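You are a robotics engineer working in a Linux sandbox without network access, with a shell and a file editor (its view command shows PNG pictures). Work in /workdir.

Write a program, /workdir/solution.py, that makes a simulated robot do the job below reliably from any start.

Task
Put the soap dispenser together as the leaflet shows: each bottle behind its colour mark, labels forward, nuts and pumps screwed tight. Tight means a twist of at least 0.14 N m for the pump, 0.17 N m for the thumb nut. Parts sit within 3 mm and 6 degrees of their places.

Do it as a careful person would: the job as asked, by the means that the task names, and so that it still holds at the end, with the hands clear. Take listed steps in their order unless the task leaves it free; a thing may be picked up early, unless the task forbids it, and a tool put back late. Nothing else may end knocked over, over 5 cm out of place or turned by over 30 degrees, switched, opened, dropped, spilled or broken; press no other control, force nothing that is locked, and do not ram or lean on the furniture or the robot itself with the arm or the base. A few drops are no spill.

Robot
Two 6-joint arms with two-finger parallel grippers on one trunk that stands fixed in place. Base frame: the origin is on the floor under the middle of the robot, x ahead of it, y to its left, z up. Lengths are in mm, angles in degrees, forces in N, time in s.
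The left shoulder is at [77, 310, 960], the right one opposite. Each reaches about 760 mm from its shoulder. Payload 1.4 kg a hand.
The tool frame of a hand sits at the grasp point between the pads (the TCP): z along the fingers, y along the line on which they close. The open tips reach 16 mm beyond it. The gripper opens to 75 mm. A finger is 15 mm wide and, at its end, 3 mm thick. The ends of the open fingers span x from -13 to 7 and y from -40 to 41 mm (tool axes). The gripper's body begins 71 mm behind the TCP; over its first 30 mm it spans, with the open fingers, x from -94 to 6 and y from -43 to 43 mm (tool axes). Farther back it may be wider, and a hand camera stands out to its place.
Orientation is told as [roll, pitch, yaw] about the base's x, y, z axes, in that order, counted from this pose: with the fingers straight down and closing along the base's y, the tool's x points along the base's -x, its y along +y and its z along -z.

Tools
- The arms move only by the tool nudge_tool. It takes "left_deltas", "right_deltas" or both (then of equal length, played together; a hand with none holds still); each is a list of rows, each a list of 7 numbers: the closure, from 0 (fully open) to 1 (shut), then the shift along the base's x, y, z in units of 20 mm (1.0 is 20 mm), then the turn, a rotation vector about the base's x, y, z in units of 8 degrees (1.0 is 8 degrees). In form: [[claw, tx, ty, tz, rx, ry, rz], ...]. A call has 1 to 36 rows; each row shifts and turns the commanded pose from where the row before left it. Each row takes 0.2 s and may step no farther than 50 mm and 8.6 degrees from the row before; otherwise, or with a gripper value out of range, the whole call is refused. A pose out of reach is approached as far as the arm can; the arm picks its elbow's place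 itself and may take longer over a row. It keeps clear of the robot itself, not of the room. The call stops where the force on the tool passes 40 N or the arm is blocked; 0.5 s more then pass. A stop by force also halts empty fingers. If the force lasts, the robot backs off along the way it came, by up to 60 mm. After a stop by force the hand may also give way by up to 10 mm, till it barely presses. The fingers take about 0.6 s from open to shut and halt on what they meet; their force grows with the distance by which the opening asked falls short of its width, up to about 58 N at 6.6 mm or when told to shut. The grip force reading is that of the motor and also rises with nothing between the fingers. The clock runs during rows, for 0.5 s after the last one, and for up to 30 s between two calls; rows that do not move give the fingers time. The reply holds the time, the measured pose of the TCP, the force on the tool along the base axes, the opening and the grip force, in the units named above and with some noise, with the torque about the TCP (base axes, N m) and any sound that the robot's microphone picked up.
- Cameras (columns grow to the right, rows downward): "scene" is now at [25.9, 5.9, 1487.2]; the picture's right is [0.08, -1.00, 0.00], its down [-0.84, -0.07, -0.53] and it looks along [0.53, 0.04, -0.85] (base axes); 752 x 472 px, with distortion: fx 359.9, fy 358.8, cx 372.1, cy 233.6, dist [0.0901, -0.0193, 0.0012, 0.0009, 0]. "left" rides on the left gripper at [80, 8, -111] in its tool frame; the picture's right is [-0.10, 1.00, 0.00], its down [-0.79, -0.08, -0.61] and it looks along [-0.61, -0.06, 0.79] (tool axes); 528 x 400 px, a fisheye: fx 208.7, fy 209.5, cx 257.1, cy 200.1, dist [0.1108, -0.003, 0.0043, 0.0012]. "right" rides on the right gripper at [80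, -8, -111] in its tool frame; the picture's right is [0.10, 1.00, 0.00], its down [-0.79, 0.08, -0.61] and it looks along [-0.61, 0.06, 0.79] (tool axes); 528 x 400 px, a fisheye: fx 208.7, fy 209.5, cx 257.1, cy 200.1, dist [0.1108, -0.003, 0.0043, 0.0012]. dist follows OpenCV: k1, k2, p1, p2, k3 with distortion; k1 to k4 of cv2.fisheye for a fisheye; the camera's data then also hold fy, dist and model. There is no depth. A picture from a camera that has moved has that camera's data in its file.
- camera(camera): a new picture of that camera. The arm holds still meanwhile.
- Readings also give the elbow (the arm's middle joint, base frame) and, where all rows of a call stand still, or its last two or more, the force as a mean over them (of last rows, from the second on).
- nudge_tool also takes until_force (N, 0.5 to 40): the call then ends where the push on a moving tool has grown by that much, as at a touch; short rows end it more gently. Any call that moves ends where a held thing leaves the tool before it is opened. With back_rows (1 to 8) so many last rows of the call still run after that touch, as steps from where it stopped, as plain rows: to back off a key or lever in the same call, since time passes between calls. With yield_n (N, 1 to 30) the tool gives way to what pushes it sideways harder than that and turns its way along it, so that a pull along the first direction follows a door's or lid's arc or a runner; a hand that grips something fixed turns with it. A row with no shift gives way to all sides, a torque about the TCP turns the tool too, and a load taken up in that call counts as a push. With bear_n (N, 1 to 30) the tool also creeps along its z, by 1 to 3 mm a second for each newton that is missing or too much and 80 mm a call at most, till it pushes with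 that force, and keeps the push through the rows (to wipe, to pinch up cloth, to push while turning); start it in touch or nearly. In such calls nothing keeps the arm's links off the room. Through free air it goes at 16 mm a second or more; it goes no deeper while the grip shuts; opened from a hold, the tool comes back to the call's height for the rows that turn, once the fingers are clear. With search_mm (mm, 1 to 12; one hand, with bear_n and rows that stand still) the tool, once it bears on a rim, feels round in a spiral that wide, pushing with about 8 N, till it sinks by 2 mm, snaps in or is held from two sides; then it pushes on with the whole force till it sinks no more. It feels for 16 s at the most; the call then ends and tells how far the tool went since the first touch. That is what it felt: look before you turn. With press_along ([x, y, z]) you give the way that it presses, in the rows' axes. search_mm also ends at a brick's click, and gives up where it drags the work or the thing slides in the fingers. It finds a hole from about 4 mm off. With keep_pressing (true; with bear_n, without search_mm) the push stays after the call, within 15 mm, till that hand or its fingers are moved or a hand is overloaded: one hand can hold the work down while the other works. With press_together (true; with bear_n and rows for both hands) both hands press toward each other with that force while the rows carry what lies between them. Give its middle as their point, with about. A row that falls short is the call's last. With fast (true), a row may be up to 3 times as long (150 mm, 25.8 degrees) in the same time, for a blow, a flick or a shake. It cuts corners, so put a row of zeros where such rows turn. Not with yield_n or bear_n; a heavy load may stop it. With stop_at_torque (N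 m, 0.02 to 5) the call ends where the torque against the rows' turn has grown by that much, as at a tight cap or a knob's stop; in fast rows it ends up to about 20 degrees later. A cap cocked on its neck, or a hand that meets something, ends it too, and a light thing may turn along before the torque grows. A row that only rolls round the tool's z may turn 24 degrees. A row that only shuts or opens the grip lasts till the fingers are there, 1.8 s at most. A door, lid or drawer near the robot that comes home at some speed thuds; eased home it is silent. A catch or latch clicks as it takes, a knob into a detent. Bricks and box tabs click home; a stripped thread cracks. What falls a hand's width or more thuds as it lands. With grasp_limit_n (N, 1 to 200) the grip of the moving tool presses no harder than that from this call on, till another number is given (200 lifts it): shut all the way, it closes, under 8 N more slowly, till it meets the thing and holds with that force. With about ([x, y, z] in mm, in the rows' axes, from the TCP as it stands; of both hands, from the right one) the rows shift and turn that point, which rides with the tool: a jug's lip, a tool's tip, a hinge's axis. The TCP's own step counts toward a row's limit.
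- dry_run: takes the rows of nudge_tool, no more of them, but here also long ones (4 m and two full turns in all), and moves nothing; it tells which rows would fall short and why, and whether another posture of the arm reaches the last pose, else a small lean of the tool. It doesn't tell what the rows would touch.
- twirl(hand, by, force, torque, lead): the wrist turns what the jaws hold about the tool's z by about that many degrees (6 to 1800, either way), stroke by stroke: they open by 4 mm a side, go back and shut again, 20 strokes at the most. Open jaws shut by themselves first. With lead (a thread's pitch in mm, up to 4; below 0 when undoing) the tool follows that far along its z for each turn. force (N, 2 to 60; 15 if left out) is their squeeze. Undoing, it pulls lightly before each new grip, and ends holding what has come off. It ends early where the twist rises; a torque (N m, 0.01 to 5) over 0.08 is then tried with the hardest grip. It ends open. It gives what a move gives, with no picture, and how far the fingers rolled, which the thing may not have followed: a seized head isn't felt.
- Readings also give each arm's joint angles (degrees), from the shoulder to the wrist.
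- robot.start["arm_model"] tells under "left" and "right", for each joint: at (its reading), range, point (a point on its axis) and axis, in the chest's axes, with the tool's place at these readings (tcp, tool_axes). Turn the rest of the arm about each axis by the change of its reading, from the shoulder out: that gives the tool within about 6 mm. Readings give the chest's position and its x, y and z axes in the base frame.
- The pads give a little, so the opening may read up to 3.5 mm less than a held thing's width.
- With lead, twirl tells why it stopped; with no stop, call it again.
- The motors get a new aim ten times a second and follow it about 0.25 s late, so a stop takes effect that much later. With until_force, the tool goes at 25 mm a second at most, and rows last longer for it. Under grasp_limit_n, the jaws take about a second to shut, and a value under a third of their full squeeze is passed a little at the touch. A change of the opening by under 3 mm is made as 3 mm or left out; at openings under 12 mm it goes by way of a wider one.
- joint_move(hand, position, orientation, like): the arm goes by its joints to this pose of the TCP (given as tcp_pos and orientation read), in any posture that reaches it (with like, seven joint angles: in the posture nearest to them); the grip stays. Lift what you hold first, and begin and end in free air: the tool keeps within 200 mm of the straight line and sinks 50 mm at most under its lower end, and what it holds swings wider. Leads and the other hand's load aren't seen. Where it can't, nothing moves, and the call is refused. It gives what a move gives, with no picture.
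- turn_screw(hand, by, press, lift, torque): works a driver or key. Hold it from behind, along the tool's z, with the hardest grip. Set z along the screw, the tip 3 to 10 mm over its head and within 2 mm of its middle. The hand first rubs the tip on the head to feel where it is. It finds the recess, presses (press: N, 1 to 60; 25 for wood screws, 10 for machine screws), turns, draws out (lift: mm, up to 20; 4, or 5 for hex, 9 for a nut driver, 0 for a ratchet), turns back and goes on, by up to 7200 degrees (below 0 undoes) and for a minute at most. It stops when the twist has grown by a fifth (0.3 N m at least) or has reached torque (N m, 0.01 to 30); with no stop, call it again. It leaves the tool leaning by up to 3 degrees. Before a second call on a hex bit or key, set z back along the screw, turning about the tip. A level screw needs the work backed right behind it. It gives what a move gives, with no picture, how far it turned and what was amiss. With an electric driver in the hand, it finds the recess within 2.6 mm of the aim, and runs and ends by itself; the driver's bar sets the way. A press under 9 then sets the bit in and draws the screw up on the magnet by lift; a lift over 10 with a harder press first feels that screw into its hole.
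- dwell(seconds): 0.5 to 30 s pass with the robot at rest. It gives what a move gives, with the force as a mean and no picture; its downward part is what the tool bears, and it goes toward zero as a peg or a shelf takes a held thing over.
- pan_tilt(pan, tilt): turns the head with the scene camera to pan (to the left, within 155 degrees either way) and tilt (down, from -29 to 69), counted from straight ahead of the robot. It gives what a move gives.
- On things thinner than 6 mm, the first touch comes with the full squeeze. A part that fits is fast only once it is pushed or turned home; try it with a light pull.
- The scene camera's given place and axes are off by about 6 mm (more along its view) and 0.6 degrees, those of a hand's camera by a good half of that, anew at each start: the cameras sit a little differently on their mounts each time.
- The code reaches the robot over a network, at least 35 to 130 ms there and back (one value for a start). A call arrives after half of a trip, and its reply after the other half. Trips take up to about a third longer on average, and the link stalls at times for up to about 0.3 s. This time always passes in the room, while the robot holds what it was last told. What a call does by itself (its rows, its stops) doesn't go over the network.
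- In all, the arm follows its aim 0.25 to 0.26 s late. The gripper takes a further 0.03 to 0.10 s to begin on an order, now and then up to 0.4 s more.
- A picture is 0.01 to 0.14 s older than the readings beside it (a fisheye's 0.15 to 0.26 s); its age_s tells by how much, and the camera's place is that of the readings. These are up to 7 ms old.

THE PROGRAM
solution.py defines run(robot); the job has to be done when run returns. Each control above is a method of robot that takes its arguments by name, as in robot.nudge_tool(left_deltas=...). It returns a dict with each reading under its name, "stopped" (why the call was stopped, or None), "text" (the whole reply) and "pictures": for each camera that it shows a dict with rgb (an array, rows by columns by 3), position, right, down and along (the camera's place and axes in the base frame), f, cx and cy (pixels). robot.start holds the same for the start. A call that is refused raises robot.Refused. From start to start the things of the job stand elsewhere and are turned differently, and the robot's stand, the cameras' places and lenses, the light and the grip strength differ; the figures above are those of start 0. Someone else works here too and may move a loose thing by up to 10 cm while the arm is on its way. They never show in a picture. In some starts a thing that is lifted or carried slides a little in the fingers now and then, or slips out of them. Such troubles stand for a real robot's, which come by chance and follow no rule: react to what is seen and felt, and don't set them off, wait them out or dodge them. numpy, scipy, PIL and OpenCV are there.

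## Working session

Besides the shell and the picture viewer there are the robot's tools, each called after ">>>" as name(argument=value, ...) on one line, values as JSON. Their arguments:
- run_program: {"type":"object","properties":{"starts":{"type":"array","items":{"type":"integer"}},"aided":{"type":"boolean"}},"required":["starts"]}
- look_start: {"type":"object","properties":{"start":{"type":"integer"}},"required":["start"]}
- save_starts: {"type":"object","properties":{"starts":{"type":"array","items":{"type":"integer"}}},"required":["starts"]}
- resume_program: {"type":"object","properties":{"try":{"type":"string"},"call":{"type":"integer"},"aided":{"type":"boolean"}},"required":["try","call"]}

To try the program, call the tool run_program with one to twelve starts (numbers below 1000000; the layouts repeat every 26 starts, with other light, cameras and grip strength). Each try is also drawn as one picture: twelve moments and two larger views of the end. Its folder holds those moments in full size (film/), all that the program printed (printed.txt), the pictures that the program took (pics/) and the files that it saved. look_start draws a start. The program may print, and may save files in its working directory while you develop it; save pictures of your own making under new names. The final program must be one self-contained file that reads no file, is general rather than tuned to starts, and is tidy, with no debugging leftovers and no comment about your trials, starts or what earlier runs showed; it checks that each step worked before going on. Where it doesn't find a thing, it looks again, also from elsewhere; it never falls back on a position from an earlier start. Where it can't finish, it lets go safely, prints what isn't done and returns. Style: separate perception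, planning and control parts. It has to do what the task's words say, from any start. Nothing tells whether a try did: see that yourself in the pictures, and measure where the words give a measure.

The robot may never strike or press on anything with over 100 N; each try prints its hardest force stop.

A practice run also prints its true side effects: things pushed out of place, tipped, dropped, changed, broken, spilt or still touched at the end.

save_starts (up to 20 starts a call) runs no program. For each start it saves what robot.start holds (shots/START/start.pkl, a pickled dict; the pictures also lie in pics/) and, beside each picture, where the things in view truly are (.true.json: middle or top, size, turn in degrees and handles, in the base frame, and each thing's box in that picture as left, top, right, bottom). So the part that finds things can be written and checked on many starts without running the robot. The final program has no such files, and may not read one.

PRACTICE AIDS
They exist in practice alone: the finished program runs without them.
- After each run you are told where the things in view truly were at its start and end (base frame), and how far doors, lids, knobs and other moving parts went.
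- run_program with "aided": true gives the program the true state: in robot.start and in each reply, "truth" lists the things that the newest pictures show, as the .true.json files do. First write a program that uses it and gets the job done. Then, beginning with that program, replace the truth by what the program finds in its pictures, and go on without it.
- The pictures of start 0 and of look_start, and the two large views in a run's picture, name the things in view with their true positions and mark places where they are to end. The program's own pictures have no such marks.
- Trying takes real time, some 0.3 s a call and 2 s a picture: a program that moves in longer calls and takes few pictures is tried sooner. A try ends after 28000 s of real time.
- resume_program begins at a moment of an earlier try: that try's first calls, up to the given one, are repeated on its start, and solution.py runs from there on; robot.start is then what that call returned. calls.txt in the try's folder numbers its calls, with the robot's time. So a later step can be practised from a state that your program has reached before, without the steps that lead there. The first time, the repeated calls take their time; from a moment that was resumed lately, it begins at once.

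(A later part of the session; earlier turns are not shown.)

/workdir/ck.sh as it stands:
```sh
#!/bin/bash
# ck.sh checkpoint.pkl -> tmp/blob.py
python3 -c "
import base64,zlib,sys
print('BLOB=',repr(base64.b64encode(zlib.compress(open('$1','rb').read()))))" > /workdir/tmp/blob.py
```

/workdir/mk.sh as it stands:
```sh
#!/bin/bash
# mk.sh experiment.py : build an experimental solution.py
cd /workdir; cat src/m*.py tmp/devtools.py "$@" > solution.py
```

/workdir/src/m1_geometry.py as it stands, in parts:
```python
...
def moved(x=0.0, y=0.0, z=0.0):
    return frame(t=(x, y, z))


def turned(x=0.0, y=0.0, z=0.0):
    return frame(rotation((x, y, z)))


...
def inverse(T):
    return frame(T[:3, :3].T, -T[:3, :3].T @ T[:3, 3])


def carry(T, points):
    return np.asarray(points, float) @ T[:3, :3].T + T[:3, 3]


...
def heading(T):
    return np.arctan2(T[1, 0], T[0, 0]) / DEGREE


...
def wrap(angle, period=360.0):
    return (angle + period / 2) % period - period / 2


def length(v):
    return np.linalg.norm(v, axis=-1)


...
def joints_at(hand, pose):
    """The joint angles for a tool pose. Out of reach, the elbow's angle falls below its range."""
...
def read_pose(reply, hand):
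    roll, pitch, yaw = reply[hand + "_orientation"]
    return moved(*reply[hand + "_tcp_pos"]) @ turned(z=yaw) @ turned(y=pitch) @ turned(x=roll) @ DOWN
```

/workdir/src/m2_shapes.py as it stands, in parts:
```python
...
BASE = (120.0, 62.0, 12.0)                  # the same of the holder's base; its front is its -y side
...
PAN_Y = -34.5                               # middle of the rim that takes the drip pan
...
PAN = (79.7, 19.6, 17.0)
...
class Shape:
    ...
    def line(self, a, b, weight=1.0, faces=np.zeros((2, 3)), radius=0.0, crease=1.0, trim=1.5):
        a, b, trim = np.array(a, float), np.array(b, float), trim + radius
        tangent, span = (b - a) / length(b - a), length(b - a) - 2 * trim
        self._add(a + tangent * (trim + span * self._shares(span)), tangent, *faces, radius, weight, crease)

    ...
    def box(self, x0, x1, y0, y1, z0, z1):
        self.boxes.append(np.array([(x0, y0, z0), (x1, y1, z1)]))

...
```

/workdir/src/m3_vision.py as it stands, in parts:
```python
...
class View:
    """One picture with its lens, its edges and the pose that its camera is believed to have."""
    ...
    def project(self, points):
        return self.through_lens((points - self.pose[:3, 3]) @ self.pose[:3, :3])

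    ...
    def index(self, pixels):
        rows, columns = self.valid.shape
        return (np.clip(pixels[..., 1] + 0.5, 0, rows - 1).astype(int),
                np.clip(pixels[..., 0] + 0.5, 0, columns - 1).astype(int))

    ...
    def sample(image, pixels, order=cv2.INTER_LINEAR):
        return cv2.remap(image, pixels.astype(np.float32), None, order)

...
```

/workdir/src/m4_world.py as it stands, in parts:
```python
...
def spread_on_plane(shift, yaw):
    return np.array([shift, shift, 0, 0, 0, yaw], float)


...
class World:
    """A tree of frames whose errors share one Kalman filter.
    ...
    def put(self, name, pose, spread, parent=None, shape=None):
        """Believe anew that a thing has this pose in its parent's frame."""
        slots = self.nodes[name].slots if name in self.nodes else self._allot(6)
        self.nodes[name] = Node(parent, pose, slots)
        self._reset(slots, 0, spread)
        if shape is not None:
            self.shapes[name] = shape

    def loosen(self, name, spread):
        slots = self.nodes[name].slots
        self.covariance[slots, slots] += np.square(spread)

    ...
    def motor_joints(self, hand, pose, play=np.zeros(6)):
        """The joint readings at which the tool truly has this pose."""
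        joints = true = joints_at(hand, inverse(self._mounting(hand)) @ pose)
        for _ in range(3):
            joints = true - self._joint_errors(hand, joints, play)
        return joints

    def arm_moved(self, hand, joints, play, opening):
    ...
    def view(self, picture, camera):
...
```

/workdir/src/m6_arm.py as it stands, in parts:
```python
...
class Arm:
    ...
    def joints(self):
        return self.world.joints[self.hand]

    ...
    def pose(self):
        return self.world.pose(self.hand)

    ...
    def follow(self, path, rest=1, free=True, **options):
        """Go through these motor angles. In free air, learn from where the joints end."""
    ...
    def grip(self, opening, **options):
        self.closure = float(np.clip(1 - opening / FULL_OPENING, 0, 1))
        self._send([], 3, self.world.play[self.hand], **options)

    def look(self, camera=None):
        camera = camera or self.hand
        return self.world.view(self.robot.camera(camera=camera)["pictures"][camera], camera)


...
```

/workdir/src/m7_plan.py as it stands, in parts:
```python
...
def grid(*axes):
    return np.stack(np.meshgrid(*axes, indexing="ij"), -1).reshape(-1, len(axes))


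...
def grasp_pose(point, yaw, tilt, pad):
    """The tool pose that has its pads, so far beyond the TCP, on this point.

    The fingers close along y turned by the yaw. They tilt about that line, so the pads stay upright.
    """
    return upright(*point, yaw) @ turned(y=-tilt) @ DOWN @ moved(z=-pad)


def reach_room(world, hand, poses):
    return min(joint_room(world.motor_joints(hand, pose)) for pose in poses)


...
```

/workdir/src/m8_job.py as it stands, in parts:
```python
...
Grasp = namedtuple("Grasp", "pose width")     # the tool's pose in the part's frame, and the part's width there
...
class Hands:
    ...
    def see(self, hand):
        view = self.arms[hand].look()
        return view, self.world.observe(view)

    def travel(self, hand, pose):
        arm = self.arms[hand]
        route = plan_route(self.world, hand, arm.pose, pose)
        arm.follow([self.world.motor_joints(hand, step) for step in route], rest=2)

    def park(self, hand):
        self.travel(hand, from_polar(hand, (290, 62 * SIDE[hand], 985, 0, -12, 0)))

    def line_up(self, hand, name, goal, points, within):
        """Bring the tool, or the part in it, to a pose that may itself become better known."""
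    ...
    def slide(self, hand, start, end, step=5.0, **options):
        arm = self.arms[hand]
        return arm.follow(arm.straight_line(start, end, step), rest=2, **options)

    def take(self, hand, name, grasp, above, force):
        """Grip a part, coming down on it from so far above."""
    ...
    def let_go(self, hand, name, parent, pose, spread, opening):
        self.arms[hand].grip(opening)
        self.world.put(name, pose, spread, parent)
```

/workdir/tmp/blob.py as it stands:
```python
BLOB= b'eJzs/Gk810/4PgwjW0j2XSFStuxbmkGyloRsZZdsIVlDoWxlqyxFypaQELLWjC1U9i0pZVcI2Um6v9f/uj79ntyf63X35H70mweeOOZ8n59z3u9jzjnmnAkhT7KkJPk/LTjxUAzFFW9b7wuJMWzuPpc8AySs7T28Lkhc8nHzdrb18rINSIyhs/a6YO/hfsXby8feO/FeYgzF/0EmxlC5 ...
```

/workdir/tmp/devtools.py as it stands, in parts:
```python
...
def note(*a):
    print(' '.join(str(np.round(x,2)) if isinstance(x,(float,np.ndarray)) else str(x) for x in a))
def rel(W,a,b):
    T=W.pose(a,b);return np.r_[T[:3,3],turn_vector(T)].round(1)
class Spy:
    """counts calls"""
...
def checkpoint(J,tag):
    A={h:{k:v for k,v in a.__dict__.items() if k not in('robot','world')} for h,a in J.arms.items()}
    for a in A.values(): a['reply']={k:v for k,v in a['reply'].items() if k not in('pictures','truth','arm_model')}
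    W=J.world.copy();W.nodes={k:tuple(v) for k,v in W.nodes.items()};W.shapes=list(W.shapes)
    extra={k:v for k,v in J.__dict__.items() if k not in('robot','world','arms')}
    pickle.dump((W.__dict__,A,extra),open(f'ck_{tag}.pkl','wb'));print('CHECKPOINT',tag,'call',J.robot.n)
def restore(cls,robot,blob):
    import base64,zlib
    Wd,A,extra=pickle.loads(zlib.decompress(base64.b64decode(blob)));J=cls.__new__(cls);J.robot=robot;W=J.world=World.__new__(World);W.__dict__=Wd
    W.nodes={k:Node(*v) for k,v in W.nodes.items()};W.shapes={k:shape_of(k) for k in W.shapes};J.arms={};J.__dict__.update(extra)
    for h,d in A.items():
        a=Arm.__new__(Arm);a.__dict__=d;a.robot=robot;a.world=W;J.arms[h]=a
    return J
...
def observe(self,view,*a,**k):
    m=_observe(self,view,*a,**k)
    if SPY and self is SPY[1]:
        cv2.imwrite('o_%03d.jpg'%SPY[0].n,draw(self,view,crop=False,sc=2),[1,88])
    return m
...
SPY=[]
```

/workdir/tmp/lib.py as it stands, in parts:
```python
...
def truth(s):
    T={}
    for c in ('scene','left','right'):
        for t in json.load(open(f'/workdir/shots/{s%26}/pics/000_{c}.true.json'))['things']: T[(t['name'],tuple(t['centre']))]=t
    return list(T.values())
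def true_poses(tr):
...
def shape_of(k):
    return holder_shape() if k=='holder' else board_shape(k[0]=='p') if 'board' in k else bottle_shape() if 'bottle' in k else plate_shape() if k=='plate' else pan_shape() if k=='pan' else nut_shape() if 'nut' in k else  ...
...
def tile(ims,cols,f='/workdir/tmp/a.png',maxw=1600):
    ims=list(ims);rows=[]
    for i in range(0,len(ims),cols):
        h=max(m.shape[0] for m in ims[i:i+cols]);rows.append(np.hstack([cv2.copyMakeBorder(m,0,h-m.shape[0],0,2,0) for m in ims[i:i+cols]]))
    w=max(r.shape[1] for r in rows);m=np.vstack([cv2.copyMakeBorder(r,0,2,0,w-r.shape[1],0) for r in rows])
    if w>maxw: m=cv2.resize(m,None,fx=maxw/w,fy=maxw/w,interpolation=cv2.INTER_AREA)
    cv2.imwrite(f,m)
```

View /workdir/tmp/a.png

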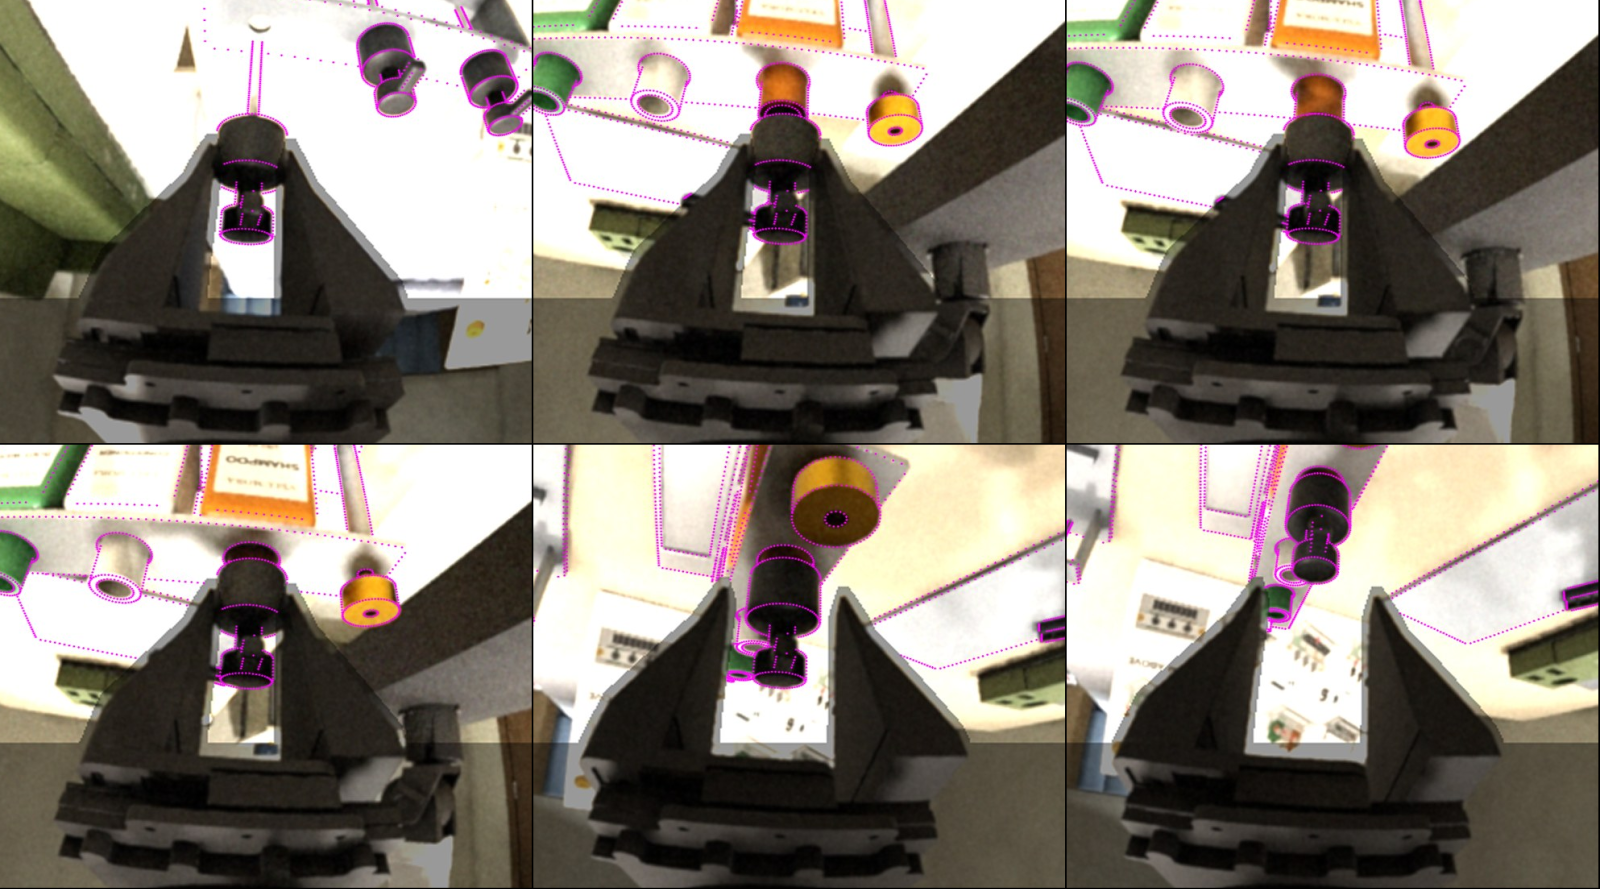

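```bash
cd /workdir; ./ck.sh runs/019_start3/ck_pump.pkl; cat > tmp/e15.py <<'EOF'
def run(robot):
    robot=Spy(robot);robot.n=208;J=restore(Hands,robot,BLOB);W=J.world;SPY[:]=robot,W
    L=J.arms['left'];name='pump 3'
    def axis(): return W.pose(name)[:3,3]
    p=axis();az=np.degrees(np.arctan2(p[1]-300,p[0]-60))
    goal=lambda a,z=0:grasp_pose(axis()+(0,0,13+z),az+a,0,11)
    def arc(a,b,step=8,z=0,**k):
        n=max(1,int(np.ceil(abs(b-a)/step)))
        return L.follow([W.motor_joints('left',goal(a+(b-a)*(i+1)/n,z)) for i in range(n)],rest=2,**k)
    def lag(): return joints_at('left',L.command)[5]-L.joints[5]
    def st(*a): note(*a,'lag',lag(),'tq',L.reply['left_wrist_torque'][2],'F',(L.pose[:3,:3].T@L.reply['left_mean force']).round(1),L.opening,rel(W,name,'holder'),[l for l in L.reply['text'].split('\n') if 'crack' in l or 'sound' in l] or '')
    L.grip(46)
    a=wrap(heading(W.pose(name))+90-az-30,180)+30
    J.travel('left',goal(a,50));J.see('left')
    for i in range(8):
        J.line_up('left','left',lambda:goal(a,38),np.array([[0, -15, 8], [0, 15, 8]]),2.5)
        J.slide('left',goal(a,38),goal(a,0));L.grip(0,grasp_limit_n=12);st('grip',a)
        W.put(name,W.pose(name,'left'),(.3,.3,.3,.3,.3,1),'left');P=p=axis();goal=lambda a,z=0:grasp_pose(P+(0,0,13+z),az+a,0,11)
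        while a>-100:
            b=max(a-45,-100);arc(a,b,free=False);a=b;st('turn',a)
            if L.reply['left_wrist_torque'][2]>.15: break
        tight=L.reply['left_wrist_torque'][2]>.15
        if tight: break
        L.grip(46);W.put(name,W.pose(name,'holder'),(.5,.5,2,.5,.5,10),'holder');J.see('left');st('seen')
        J.slide('left',goal(a,0),goal(a,38),8);b=wrap(heading(W.pose(name))+90-az-30,180)+30;arc(a,b,z=38);a=b
    checkpoint(J,'seated');L.grip(0,grasp_limit_n=60)
    for i in range(25):
        if a<-112: break
        arc(a,a-3,free=False);a-=3;st(a,L.joints[5])
    L.grip(46);W.put(name,W.pose(name,'holder'),(.5,.5,2,.5,.5,10),'holder');J.see('left');st('seen')
EOF
./mk.sh tmp/blob.py tmp/e15.py
```

```text
(no output)
```

>>> resume_program(try="019_start3", call=208, aided=true)

```text
start 3: the program ran to its end; ended at 547 s after 54 calls; force stops 0; side effects: disp pump2 is still touched; picture: runs/020_start3/film.png
truly, at the start (base frame, mm): dispenser holder middle [370.0, 115.0, 798.0], turned 10.0 degrees; shampoo refill bottle middle [492.0, 391.0, 806.0], turned -98.0 degrees; conditioner refill bottle middle [463.0, 507.0, 806.0], turned -98.0 degrees; body wash refill bottle middle [388.0, 406.0, 806.0], turned -98.0 degrees; lock plate middle [375.0, -52.0, 763.0], turned -6.0 degrees; drip pan middle [302.0, 558.0, 757.0], turned -25.0 degrees; pump middle [520.0, -62.0, 813.0], turned -96.0 degrees; pump middle [513.0, -131.0, 813.0], turned -96.0 degrees; pump middle [506.0, -201.0, 813.0], turned -96.0 degrees; thumb nut middle [319.0, -176.0, 756.0], turned 133.0 degrees; thumb nut middle [431.0, -182.0, 756.0], turned -138.0 degrees; bottle board middle [396.0, 461.0, 744.0], turned -98.0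 degrees; note block middle [258.0, 685.0, 780.0], turned -86.0 degrees; steel cup middle [258.0, 780.0, 777.0], turned -90.0 degrees; green caddy middle [435.0, 730.0, 772.0], turned -90.0 degrees; pump board middle [404.0, -120.0, 780.0], turned -96.0 degrees
truly, at the end (base frame, mm): dispenser holder middle [362.0, 97.0, 798.0], turned -1.0 degrees; shampoo refill bottle middle [306.0, 121.0, 809.0], turned -2.0 degrees; conditioner refill bottle middle [363.0, 120.0, 809.0], turned -1.0 degrees; body wash refill bottle middle [419.0, 118.0, 809.0], turned -1.0 degrees; lock plate middle [362.0, 119.0, 845.0], turned -2.0 degrees; pump middle [520.0, -62.0, 813.0], turned -96.0 degrees; pump middle [513.0, -131.0, 813.0], turned -96.0 degrees; pump middle [306.0, 115.0, 842.0], turned -2.0 degrees; thumb nut middle [254.0, 122.0, 860.0], turned 87.0 degrees; thumb nut middle [431.0, -182.0, 756.0], turned -138.0 degrees; pump board middle [404.0, -120.0, 780.0], turned -96.0 degrees; bottle board middle [396.0, 461.0, 744.0], turned -98.0 degrees; leaflet middle [696.0, 216.0, 873.0], turned -92.0 degrees
-56.4  22.8 114.3   0.3   0.8 147.6] 
turn -100 lag -1.14 tq 0.03 F [1.1 3.8 1.3] 29.4 [-56.6  23.2 114.1   0.2   0.9 127.5] 
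seen lag -0.77 tq 0.01 F [ 0.6  3.3 -0. ] 45.4 [-56.   21.4 113.7  -0.4   0.7 127.2] 
line up left 0 1.31
grip 80.94 lag 0.43 tq -0.01 F [ 0.3 -0.3 -2. ] 29.4 [-56.   21.7 114.   -0.2   0.5 127.2] 
turn 35.94 lag -1.1 tq 0.06 F [3.8 1.5 1.8] 29.4 [-55.4  22.2 113.5  -0.1   0.5  83. ] 
turn -9.06 lag -0.93 tq 0.08 F [-3.6  0.6 -1. ] 29.4 [-56.   22.1 113.5  -0.    0.5  37.7] 
turn -54.06 lag -1.0 tq 0.07 F [-1.9  3.1 -1.4] 29.4 [-55.9  22.  112.6  -0.1   0.5  -7.2] 
turn -99.06 lag -1.08 tq 0.08 F [ 0.2  3.2 -0.9] 29.4 [-56.   22.1 112.4  -0.1   0.3 -52.1] 
turn -100 lag -0.93 tq 0.08 F [ 0.8  3.3 -0. ] 29.4 [-56.3  22.3 112.4  -0.1   0.1 -53.3] 
seen lag -0.71 tq 0.07 F [0.5 2.6 0.1] 45.4 [-55.7  22.1 112.6   0.    0.1 -55.9] 
line up left 1 0.56
grip 77.87 lag -0.42 tq 0.02 F [-0.   0.1 -2.4] 29.4 [-55.9  22.1 112.5   0.    0.1 -54.3] 
turn 32.87 lag -1.1 tq 0.07 F [4.  1.8 1.3] 29.4 [-54.9  21.6 112.   -0.5   0.4 -98. ] 
turn -12.13 lag -1.09 tq 0.06 F [-2.5  1.1 -1. ] 29.4 [ -55.5   21.2  111.8   -0.2    0.3 -143.1] 
turn -57.13 lag -0.81 tq 0.06 F [-1.5  3.2 -1. ] 29.4 [-56.1  21.1 111.1  -0.    0.3 171.7] 
turn -100 lag -1.02 tq 0.05 F [ 0.8  3.1 -1.8] 29.4 [-57.3  21.3 111.1  -0.2   0.6 128.9] 
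seen lag -0.73 tq 0.02 F [ 0.3  2.9 -0.3] 46.4 [-56.5  21.5 110.4   0.    0.4 129. ] 
line up left 0 0.79
grip 82.77 lag 0.61 tq 0.01 F [ 0.   0.4 -2. ] 29.4 [-56.3  21.8 111.1   0.1   0.3 129.1] 
turn 37.77 lag -1.0 tq 0.09 F [3.4 1.7 1.1] 29.4 [-55.5  21.8 110.6   0.2   0.2  84.8] 
turn -7.23 lag -0.95 tq 0.06 F [ 4.2 -0.5  1.4] 29.4 [-56.   21.5 110.4   0.3   0.4  39.6] 
turn -52.23 lag -1.57 tq 0.15 F [-2.4  2.9 -0.4] 29.1 [-55.9  22.3 109.6   0.1   0.2  -4.7] 
turn -97.23 lag -3.46 tq 0.5 F [ 0.1  5.1 -0.8] 34.6 [-56.   22.1 110.5  -0.7  -0.2 -47.6] 
CHECKPOINT seated call 254
-100.23 -85.39 lag -6.11 tq 1.03 F [ 0.5  6.6 -1.3] 34.2 [-56.3  22.5 110.7  -0.9  -0.4 -47.9] 
-103.23 -86.52 lag -8.01 tq 1.34 F [ 0.   6.2 -1.6] 34.2 [-56.5  21.9 110.7  -1.   -0.4 -49.1] 
-106.23 -91.9 lag -5.69 tq 0.97 F [-0.4  6.8 -2.1] 33.9 [-59.2  19.3 110.9  -1.5  -0.2 -54.8] 
-109.23 -93.85 lag -6.82 tq 1.23 F [-2.3  7.3 -2.3] 33.9 [-60.1  19.1 110.9  -1.9  -0.  -56.6] 
-112.23 -96.41 lag -7.37 tq 1.24 F [-2.1  7.  -2.3] 33.9 [-61.6  17.7 111.   -2.3   0.3 -59.2] 
seen lag -0.76 tq 0.08 F [-0.   4.5 -0.8] 46.1 [-58.9  16.8 114.1  -0.3   0.2 -86.2]
```

```bash
cd /workdir; head -20 runs/020_start3/printed.txt
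```

```text
line up left 1 0.45
grip 54.99 lag -0.41 tq 0.03 F [ 0.  -0.4 -1.7] 29.4 [-55.8  22.3 115.5   0.2  -0.3 -78.6] 
turn 9.99 lag -0.82 tq 0.09 F [4.5 1.2 2.2] 29.4 [ -55.8   21.9  115.1   -0.3   -0.4 -122.7] 
turn -35.01 lag -1.06 tq 0.04 F [-2.8  2.6  0.7] 29.4 [ -56.3   22.5  114.5   -0.3   -0.8 -167.5] 
turn -80.01 lag -1.2 tq 0.1 F [-0.5  3.2  0.6] 29.4 [-56.4  22.8 114.3   0.3   0.8 147.6] 
turn -100 lag -1.14 tq 0.03 F [1.1 3.8 1.3] 29.4 [-56.6  23.2 114.1   0.2   0.9 127.5] 
seen lag -0.77 tq 0.01 F [ 0.6  3.3 -0. ] 45.4 [-56.   21.4 113.7  -0.4   0.7 127.2] 
line up left 0 1.31
grip 80.94 lag 0.43 tq -0.01 F [ 0.3 -0.3 -2. ] 29.4 [-56.   21.7 114.   -0.2   0.5 127.2] 
turn 35.94 lag -1.1 tq 0.06 F [3.8 1.5 1.8] 29.4 [-55.4  22.2 113.5  -0.1   0.5  83. ] 
turn -9.06 lag -0.93 tq 0.08 F [-3.6  0.6 -1. ] 29.4 [-56.   22.1 113.5  -0.    0.5  37.7] 
turn -54.06 lag -1.0 tq 0.07 F [-1.9  3.1 -1.4] 29.4 [-55.9  22.  112.6  -0.1   0.5  -7.2] 
turn -99.06 lag -1.08 tq 0.08 F [ 0.2  3.2 -0.9] 29.4 [-56.   22.1 112.4  -0.1   0.3 -52.1] 
turn -100 lag -0.93 tq 0.08 F [ 0.8  3.3 -0. ] 29.4 [-56.3  22.3 112.4  -0.1   0.1 -53.3] 
seen lag -0.71 tq 0.07 F [0.5 2.6 0.1] 45.4 [-55.7  22.1 112.6   0.    0.1 -55.9] 
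line up left 1 0.56
grip 77.87 lag -0.42 tq 0.02 F [-0.   0.1 -2.4] 29.4 [-55.9  22.1 112.5   0.    0.1 -54.3] 
turn 32.87 lag -1.1 tq 0.07 F [4.  1.8 1.3] 29.4 [-54.9  21.6 112.   -0.5   0.4 -98. ] 
turn -12.13 lag -1.09 tq 0.06 F [-2.5  1.1 -1. ] 29.4 [ -55.5   21.2  111.8   -0.2    0.3 -143.1] 
turn -57.13 lag -0.81 tq 0.06 F [-1.5  3.2 -1. ] 29.4 [-56.1  21.1 111.1  -0.    0.3 171.7] 
```

```bash
cd /workdir; cat > tmp/e16.py <<'EOF'
def run(robot):
    robot=Spy(robot);robot.n=208;J=restore(Hands,robot,BLOB);W=J.world;SPY[:]=robot,W
    L=J.arms['left'];name='pan';note(rel(W,name,None))
    best=[]
    for flip in (0,180):
      seat=moved(0,PAN_Y,BASE[2]);hinge=moved(0,-PAN[1],0)
      seat=seat@hinge@turned(x=16)@inverse(hinge)@turned(z=flip)
      for yaw in (0,180):
        for tilt in range(-20,31,10):
            g=grasp_pose((0,0,11),yaw,tilt,11)
            room=reach_room(W,'left',[moved(z=z)@T@g for T in (W.pose(name),W.pose('holder')@seat) for z in (0,50)])
            best.append((min(room,20)-.2*abs(tilt),room,flip,yaw,tilt,g,seat))
    b=max(best,key=lambda x:x[0]);note(b[:5]);g=Grasp(b[5],39.2);seat=b[6]
    J.take('left',name,g,22,25)
    J.slide('left',L.pose,moved(z=40)@L.pose);W.loosen(name,(1,.3,1,.5,2,1));J.see('left');note('in hand',rel(W,name,'left'),inverse(g.pose)[:3,3],L.reply['left_force'])
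    goal=lambda z:W.pose('holder')@moved(0,-.3*z,z)@seat
    J.travel('left',goal(60)@W.pose('left',name));W.loosen(name,(1,.3,1,.5,1,1));J.see('left')
    J.line_up('left',name,lambda:goal(12),grid([-70,70],[0],[0]),1.2)
    note('hover',rel(W,name,'holder'));checkpoint(J,'pan_hover')
    G=W.pose('left',name);J.slide('left',goal(12)@G,goal(-2)@G,3,free=False);note('down',rel(W,name,'holder'),L.reply['left_force'])
    W.loosen(name,(1,.3,1,.5,2,1));J.see('left');note('seen',rel(W,name,'holder'))
    J.let_go('left',name,'holder',moved(0,PAN_Y,BASE[2])@turned(z=b[2]),(2,2,2,3,1,1),46)
    J.see('left');note('placed',rel(W,name,'holder'))
    J.slide('left',L.pose,L.pose@moved(z=-50),10);J.see('left');note('placed',rel(W,name,'holder'))
    J.park('left');W.observe(L.look('scene'));checkpoint(J,'pan')
EOF
./mk.sh tmp/blob.py tmp/e16.py
```

```text
(no output)
```

>>> resume_program(try="019_start3", call=208, aided=true)

```text
start 3: the program ran to its end; ended at 498 s after 30 calls; force stops 0; side effects: none; picture: runs/021_start3/film.png
truly, at the start (base frame, mm): dispenser holder middle [370.0, 115.0, 798.0], turned 10.0 degrees; shampoo refill bottle middle [492.0, 391.0, 806.0], turned -98.0 degrees; conditioner refill bottle middle [463.0, 507.0, 806.0], turned -98.0 degrees; body wash refill bottle middle [388.0, 406.0, 806.0], turned -98.0 degrees; lock plate middle [375.0, -52.0, 763.0], turned -6.0 degrees; drip pan middle [302.0, 558.0, 757.0], turned -25.0 degrees; pump middle [520.0, -62.0, 813.0], turned -96.0 degrees; pump middle [513.0, -131.0, 813.0], turned -96.0 degrees; pump middle [506.0, -201.0, 813.0], turned -96.0 degrees; thumb nut middle [319.0, -176.0, 756.0], turned 133.0 degrees; thumb nut middle [431.0,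 -182.0, 756.0], turned -138.0 degrees; bottle board middle [396.0, 461.0, 744.0], turned -98.0 degrees; note block middle [258.0, 685.0, 780.0], turned -86.0 degrees; steel cup middle [258.0, 780.0, 777.0], turned -90.0 degrees; green caddy middle [435.0, 730.0, 772.0], turned -90.0 degrees; pump board middle [404.0, -120.0, 780.0], turned -96.0 degrees
truly, at the end (base frame, mm): dispenser holder middle [370.0, 116.0, 798.0], turned 10.0 degrees; shampoo refill bottle middle [312.0, 128.0, 809.0], turned 9.0 degrees; conditioner refill bottle middle [367.0, 138.0, 809.0], turned 10.0 degrees; body wash refill bottle middle [422.0, 147.0, 809.0], turned 9.0 degrees; lock plate middle [367.0, 137.0, 845.0], turned 9.0 degrees; drip pan middle [373.0, 80.0, 764.0], turned 9.0 degrees; pump middle [520.0, -62.0, 813.0], turned -96.0 degrees; pump middle [513.0, -131.0, 813.0], turned -96.0 degrees; pump middle [307.0, 126.0, 848.0], turned -69.0 degrees; thumb nut middle [260.0, 119.0, 860.0], turned 98.0 degrees; thumb nut middle [431.0, -182.0, 756.0], turned -138.0 degrees; note block middle [258.0, 685.0, 780.0], turned -86.0 degrees; steel cup middle [258.0, 780.0, 777.0], turned -90.0 degrees; bottle board middle [396.0, 461.0, 744.0], turned -98.0 degrees; green caddy middle [435.0, 730.0, 772.0], turned -90.0 degrees
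[299.2 557.9 749.    0.    0.  -25.4]
(18.0, np.float64(25.456442457091946), 0, 0, 10)
line up left 0 1.77
at grasp [-0.32  0.35 -0.28]
gripped 39.4 [0.15 0.25 0.04]
in hand [  -1.5   -0.2   22.8    0.  -168.8   -2. ] [ 1.91  0.   21.83] [0.3, -0.4, -1.9]
line up pan 3 1.52
line up pan 3 1.01
hover [  0.2 -39.7  28.9  16.2  -0.1   0.1]
CHECKPOINT pan_hover call 229
down [ -3.  -36.1  22.3  16.2   0.3  -0.1] [1.2, -3.4, 8.5]
seen [ -3.9 -35.7  22.2  16.2   0.4   0. ]
placed [  0.7 -34.4  13.2   1.6  -0.6   0.1]
placed [  0.5 -34.1  12.8   3.1  -0.6   0.1]
CHECKPOINT pan call 238
```

```bash
cd /workdir/tmp; python3 -c "
from lib import *
f=sorted(glob.glob('../runs/021_start3/o_*.jpg'));print(f)
tile([cv2.imread(i)[0:700,150:900] for i in f[1:3]+f[-5:-1]],3)"
```

```text
['../runs/021_start3/o_211.jpg', '../runs/021_start3/o_213.jpg', '../runs/021_start3/o_216.jpg', '../runs/021_start3/o_218.jpg', '../runs/021_start3/o_221.jpg', '../runs/021_start3/o_225.jpg', '../runs/021_start3/o_229.jpg', '../runs/021_start3/o_231.jpg', '../runs/021_start3/o_233.jpg', '../runs/021_start3/o_235.jpg', '../runs/021_start3/o_238.jpg']
```

View /workdir/tmp/a.png

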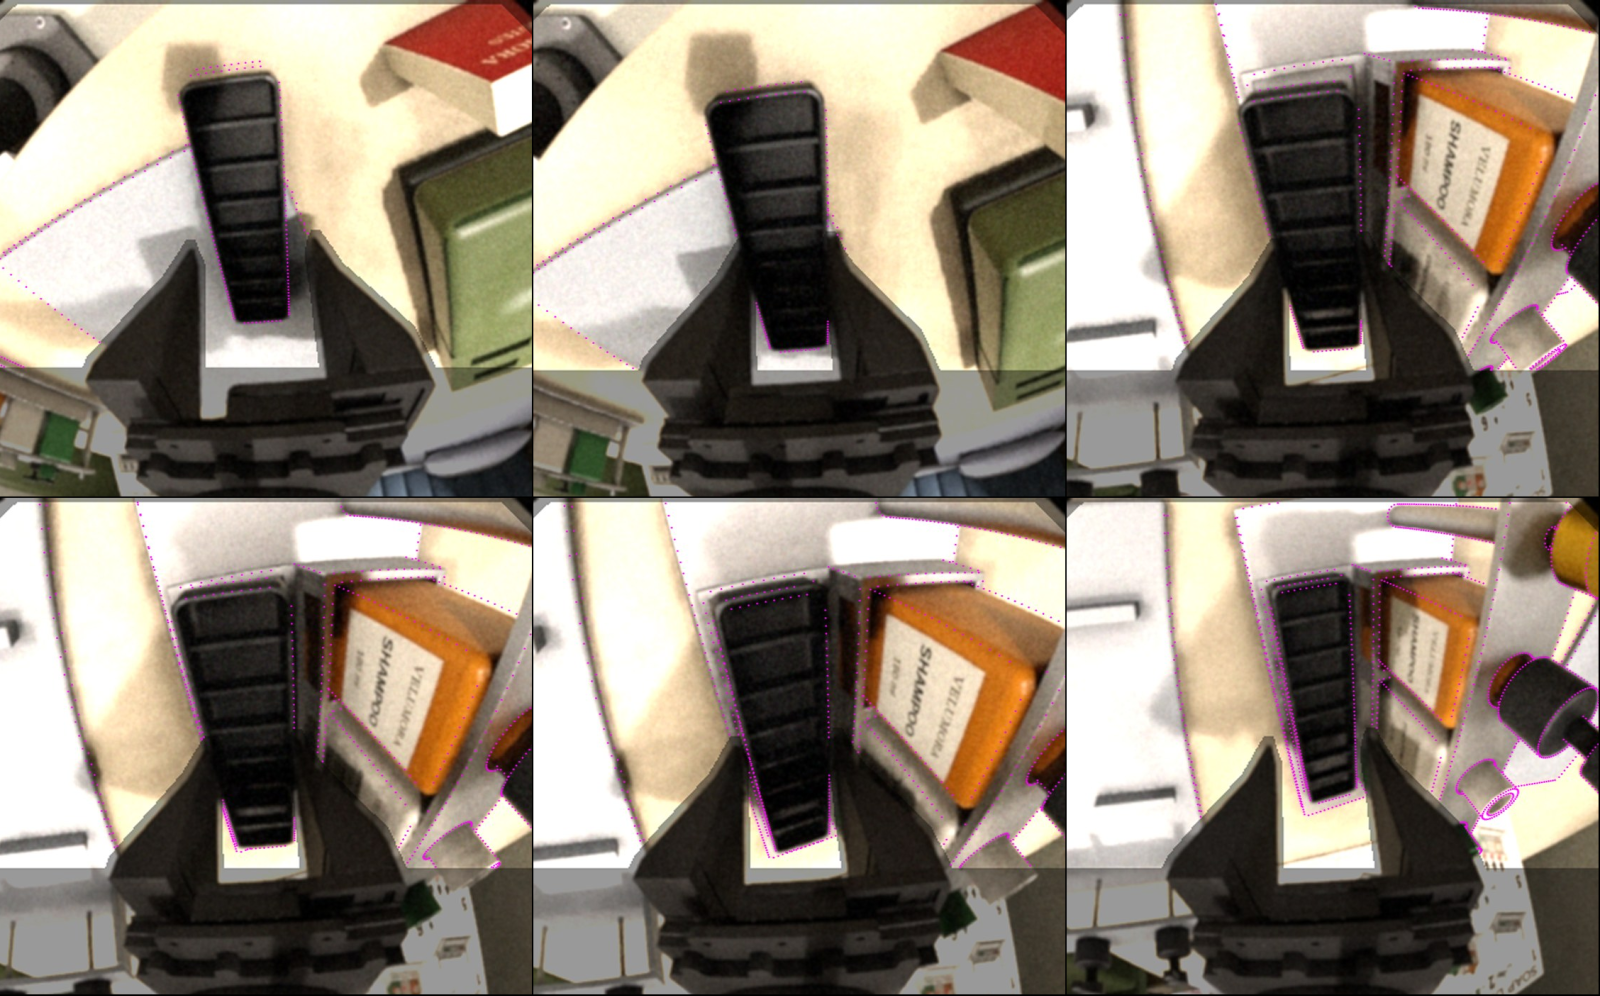

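```bash
cd /workdir/tmp; ls ../runs/021_start3/pics | head -30; ls ../runs/012_start3/pics | wc -l; python3 -c "
from lib import *
f=sorted(glob.glob('../runs/021_start3/pics/*left.png'));print(f)
def g(p,box,s): 
    im=cv2.imread(p)[box[1]:box[3],box[0]:box[2]];return cv2.resize(im,None,fx=s,fy=s,interpolation=cv2.INTER_CUBIC)
tile([g(i,(170,10,370,290),2.6) for i in f[-6:]],3)"
```

```text
256_left.json
256_left.png
258_left.json
258_left.png
261_left.json
261_left.png
263_left.json
263_left.png
267_left.json
267_left.png
271_left.json
271_left.png
275_left.json
275_left.png
277_left.json
277_left.png
279_left.json
279_left.png
282_left.json
282_left.png
285_scene.json
285_scene.png
64
['../runs/021_start3/pics/256_left.png', '../runs/021_start3/pics/258_left.png', '../runs/021_start3/pics/261_left.png', '../runs/021_start3/pics/263_left.png', '../runs/021_start3/pics/267_left.png', '../runs/021_start3/pics/271_left.png', '../runs/021_start3/pics/275_left.png', '../runs/021_start3/pics/277_left.png', '../runs/021_start3/pics/279_left.png', '../runs/021_start3/pics/282_left.png']
```

View /workdir/tmp/a.png

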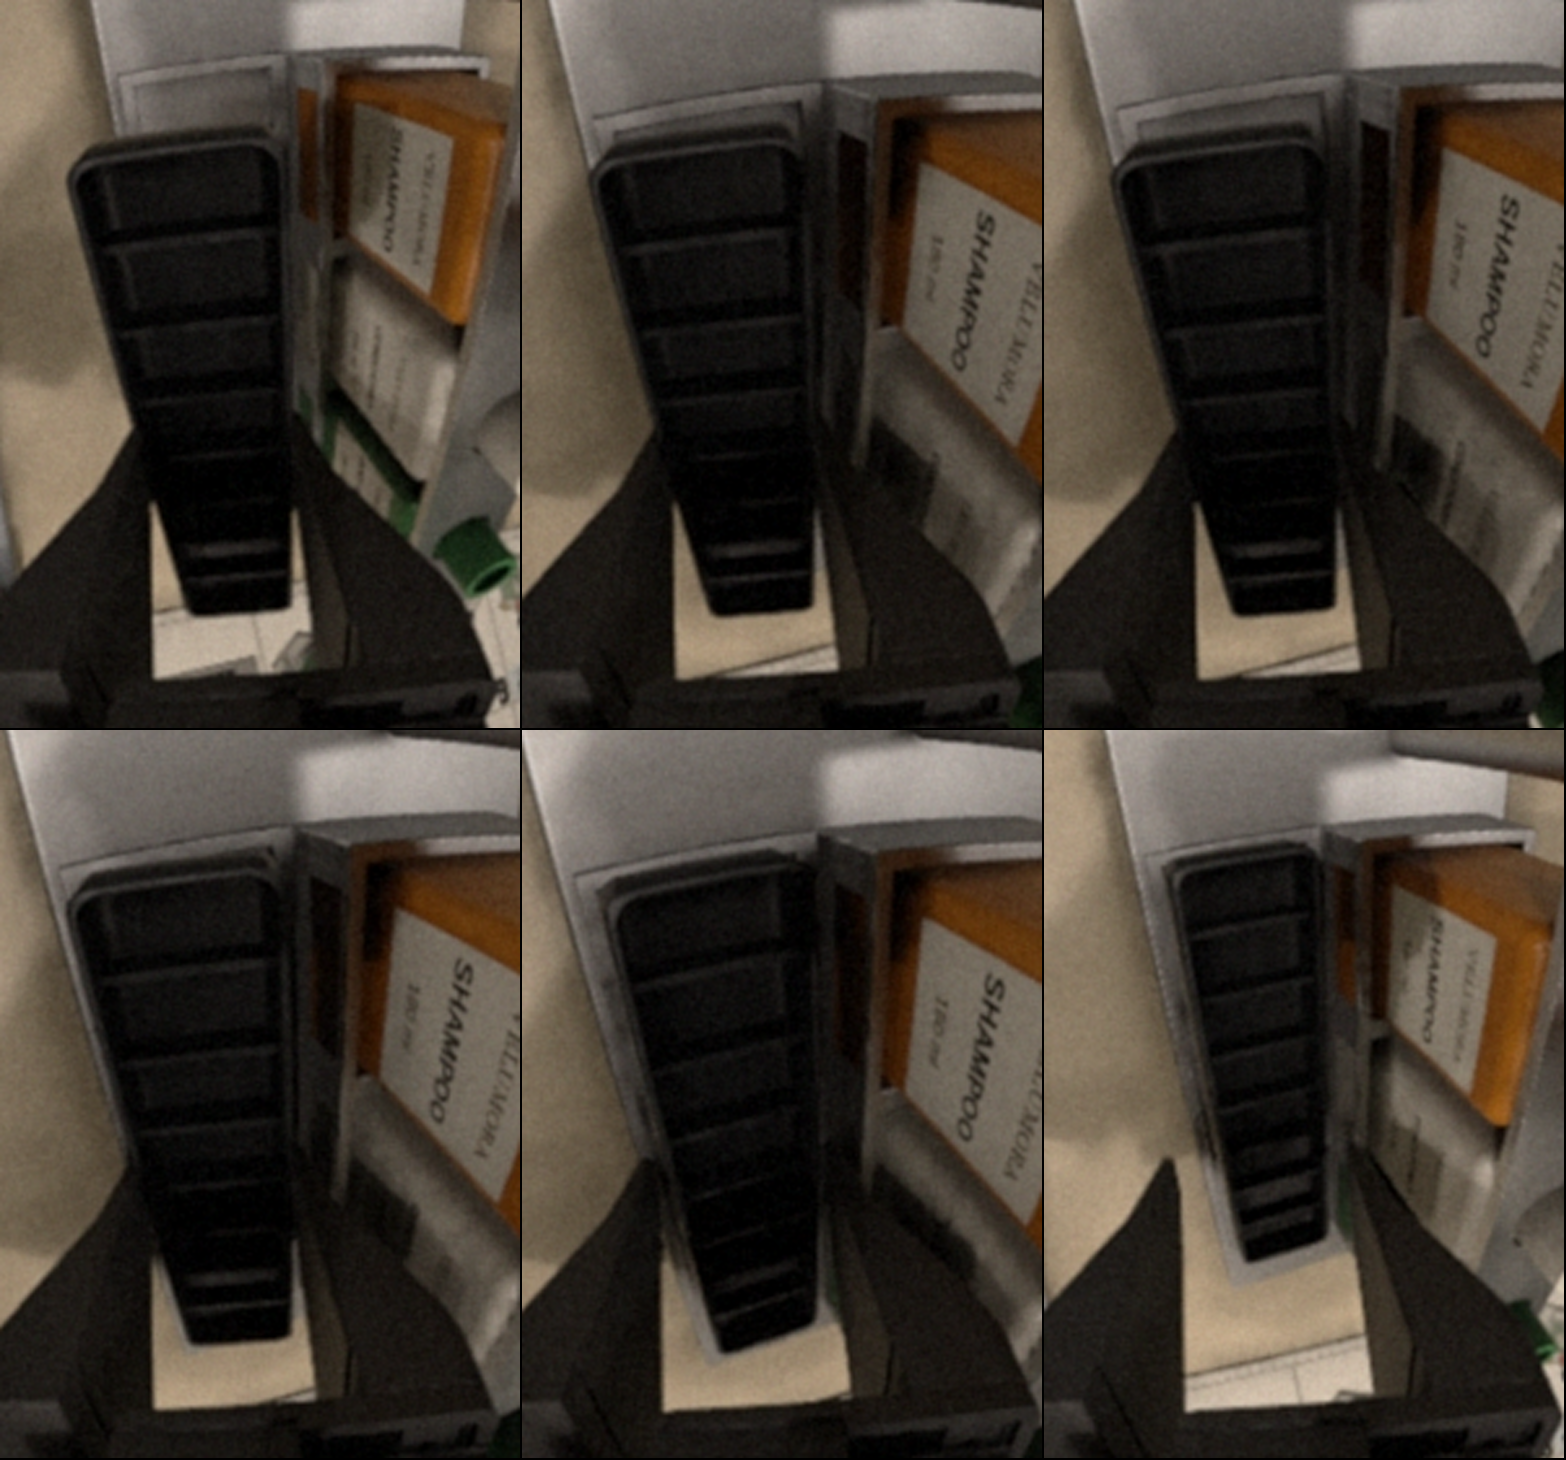

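```bash
cd /workdir; cat tmp/t1.py; ls tmp dev; python3 - <<'EOF'
import json
T=json.load(open('shots/3/pics/000_scene.true.json'))
for t in T['things']:
    if t['name'] in('drip pan','dispenser holder','thumb nut','lock plate','pump'): print(t)
print([k for k in T if k!='things'])
EOF
```

```text
exec(open('tmp/lib.py').read())
for s in (3,13,18):
    L=pickle.load(open(f'runs/006_start{s}/log.pkl','rb'));W=World(L[0]['start']);TP=true_poses(truth(s));rng=np.random.default_rng(0)
    for k,T in TP.items(): W.put(k,moved(*rng.normal(0,1.5,2))@T@turned(z=rng.normal(0,1.5)),spread_on_plane(5,3),None,shape_of(k))
    ims=[]
    for i,e in enumerate(L[1:]):
        h=e['hand'];q=joints_at(h,read_pose(e['read'],h));W.arm_moved(h,q,np.clip(W.play[h]+(q-W.joints[h])/.2,-1,1),e['read'][h+'_gripper_width'])
        t=time.time();v=W.view(e['pic'],e['cam']);before=W.pose('holder',h)@np.eye(4);T0=W.pose(h);sd=W.doubt(h,'holder');H0=W.pose('holder');m=W.observe(v)
        d=inverse(W.pose(h,'holder'))@(inverse(H0)@T0)
        if s==18 or i%6==0: print(i,e['cam'],'%.1fs'%(time.time()-t),'pred err',d[:3,3].round(1),turn_vector(d).round(1),'sd',sd[:3].round(1),' '.join('%s:%.2f/%.1f'%(k.split()[0][:3]+k[-1],*x) for k,x in m.items()))
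        if i in (0,1,17,24,25,44): ims.append(draw(W,v,crop=False,sc=1))
    A=W.pose('holder')@inverse(TP['holder'])
    for k,T in TP.items(): print('  ',k,(W.pose(k)[:3,3]-(A@T)[:3,3]).round(1),round(wrap(heading(W.pose(k))-heading(A@T)),1),end=';')
    print()
tile(ims,3)
dev:
base.py
cam.py
e1.py
kin.py
vis.py

tmp:
a.png
armdata.pkl
b.png
bg.py
blob.py
common.py
crop.py
devtools.py
dims.pkl
dims_1.5.pkl
dims_2.2.pkl
e10.py
e11.py
e12.py
e13.py
e14.py
e15.py
e16.py
e2.py
e3.py
e4.py
e5.py
e6.py
e7.py
e8.py
e9.py
f1.py
f2.py
f3.py
f4.py
f5.py
f6.py
f7.py
fingers.pkl
g1.py
hold_poses.pkl
hold_poses2.pkl
kin1.py
kin2.py
lay.py
lib.py
m0.png
m12.png
m18.png
m24.png
m6.png
mont.py
o1
o2
poses3.pkl
poses4.pkl
poses4_1.5.pkl
poses4_2.2.pkl
r1.py
rect.py
shapes0.py
sheet.py
t1.py
tr.py
z.py
{'name': 'dispenser holder', 'centre': [370.0, 115.0, 798.0], 'size': [240.0, 124.0, 117.0], 'yaw': 10.0, 'tilt': 0, 'foot_top_z': [740.0, 857.0], 'box': [342, 233, 392, 331]}
{'name': 'lock plate', 'centre': [375.0, -52.0, 763.0], 'size': [238.0, 42.0, 4.0], 'yaw': -6.0, 'tilt': 0, 'foot_top_z': [761.0, 765.0], 'box': [409, 258, 445, 341]}
{'name': 'drip pan', 'centre': [302.0, 558.0, 757.0], 'size': [160.0, 40.0, 17.0], 'yaw': -25.0, 'tilt': 0, 'foot_top_z': [749.0, 766.0], 'box': [181, 253, 242, 302]}
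{'name': 'pump', 'centre': [520.0, -62.0, 813.0], 'size': [30.0, 41.0, 105.0], 'yaw': -96.0, 'tilt': 0, 'foot_top_z': [761.0, 866.0], 'box': [435, 228, 447, 252]}
{'name': 'pump', 'centre': [513.0, -131.0, 813.0], 'size': [30.0, 41.0, 105.0], 'yaw': -96.0, 'tilt': 0, 'foot_top_z': [761.0, 866.0], 'box': [460, 235, 473, 259]}
{'name': 'pump', 'centre': [506.0, -201.0, 813.0], 'size': [30.0, 41.0, 105.0], 'yaw': -96.0, 'tilt': 0, 'foot_top_z': [761.0, 866.0], 'box': [484, 241, 502, 265]}
{'name': 'thumb nut', 'centre': [319.0, -176.0, 756.0], 'size': [25.0, 25.0, 15.0], 'yaw': 133.0, 'tilt': 0, 'foot_top_z': [749.0, 764.0], 'box': [469, 322, 481, 333]}
{'name': 'thumb nut', 'centre': [431.0, -182.0, 756.0], 'size': [25.0, 25.0, 15.0], 'yaw': -138.0, 'tilt': 0, 'foot_top_z': [749.0, 764.0], 'box': [473, 283, 482, 293]}
['time_s']
```

```bash
cd /workdir; cat > tmp/o1.py <<'EOF'
exec(open('/workdir/tmp/lib.py').read())
V=[]
for s in (3,13,18):
    L=pickle.load(open(f'/workdir/runs/006_start{s}/log.pkl','rb'));W=World(L[0]['start']);TP=true_poses(truth(s))
    for k,T in TP.items(): W.put(k,T,spread_on_plane(3,2),None,shape_of(k))
    for i,e in enumerate(L[1:]):
        h=e['hand'];q=joints_at(h,read_pose(e['read'],h));W.arm_moved(h,q,np.clip(W.play[h]+(q-W.joints[h])/.2,-1,1),e['read'][h+'_gripper_width'])
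        v=W.view(e['pic'],e['cam']);m=W.observe(v)
        V.append(dict(s=s,i=i,pic=e['pic'],cam=e['cam'],pose=v.pose,free=v.free,poses={k:W.pose(k) for k in W.shapes},m={k:tuple(x) for k,x in m.items()}))
pickle.dump(V,open('/workdir/tmp/views.pkl','wb'))
EOF
time python3 tmp/o1.py; cat > tmp/ortho.py <<'EOF'
exec(open('/workdir/tmp/lib.py').read())
V=pickle.load(open('/workdir/tmp/views.pkl','rb'))
def mk(e):
    v=View(e['pic'],e['cam']);v.pose=e['pose'];v.free=e['free'];return v
def ortho(v,T,xs,ys,z):
    X,Y=np.meshgrid(xs,ys);P=carry(T,np.stack([X,Y,0*X+z],-1));px=v.project(P)
    return v.sample(v.light,px,cv2.INTER_CUBIC),v.free[v.index(px)]
EOF
cat > tmp/o2.py <<'EOF'
exec(open('/workdir/tmp/ortho.py').read())
c=[]
for e in V:
    if 'holder' in e['m'] and e['cam']!='scene':
        eye=carry(inverse(e['poses']['holder']),e['pose'][:3,3]);c.append((length(eye-(-70,-35,12)),eye,e))
c.sort(key=lambda x:x[0]);ims=[]
for d,eye,e in c[:12]:
    xs=np.arange(-100,-55,.125);ys=np.arange(0,-68,-.125)
    im,f=ortho(mk(e),e['poses']['holder'],xs,ys,16);im=im.mean(2);m=np.median(im);im=np.clip((im/m-.6)/.7,0,1)*255*(.5+.5*f);im=cv2.cvtColor(im.astype(np.uint8),cv2.COLOR_GRAY2BGR)
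    for x in (-84.5,-81.5): cv2.line(im,(int((x+100)*8),250),(int((x+100)*8),290),(0,0,255))
    for y in (-10,-13,-56,-59): cv2.line(im,(260,int(-y*8)),(300,int(-y*8)),(0,0,255))
    cv2.putText(im,str(eye.round()),(2,14),0,.5,(0,255,0));ims.append(im)
tile(ims,6,maxw=1900)
EOF
python3 tmp/o2.py
```

```text
real	1m5.190s
user	2m5.032s
sys	0m0.394s
/workdir/tmp/o2.py:9: RuntimeWarning: divide by zero encountered in divide
  im,f=ortho(mk(e),e['poses']['holder'],xs,ys,16);im=im.mean(2);m=np.median(im);im=np.clip((im/m-.6)/.7,0,1)*255*(.5+.5*f);im=cv2.cvtColor(im.astype(np.uint8),cv2.COLOR_GRAY2BGR)
/workdir/tmp/o2.py:9: RuntimeWarning: invalid value encountered in divide
  im,f=ortho(mk(e),e['poses']['holder'],xs,ys,16);im=im.mean(2);m=np.median(im);im=np.clip((im/m-.6)/.7,0,1)*255*(.5+.5*f);im=cv2.cvtColor(im.astype(np.uint8),cv2.COLOR_GRAY2BGR)
/workdir/tmp/o2.py:9: RuntimeWarning: invalid value encountered in cast
  im,f=ortho(mk(e),e['poses']['holder'],xs,ys,16);im=im.mean(2);m=np.median(im);im=np.clip((im/m-.6)/.7,0,1)*255*(.5+.5*f);im=cv2.cvtColor(im.astype(np.uint8),cv2.COLOR_GRAY2BGR)
```

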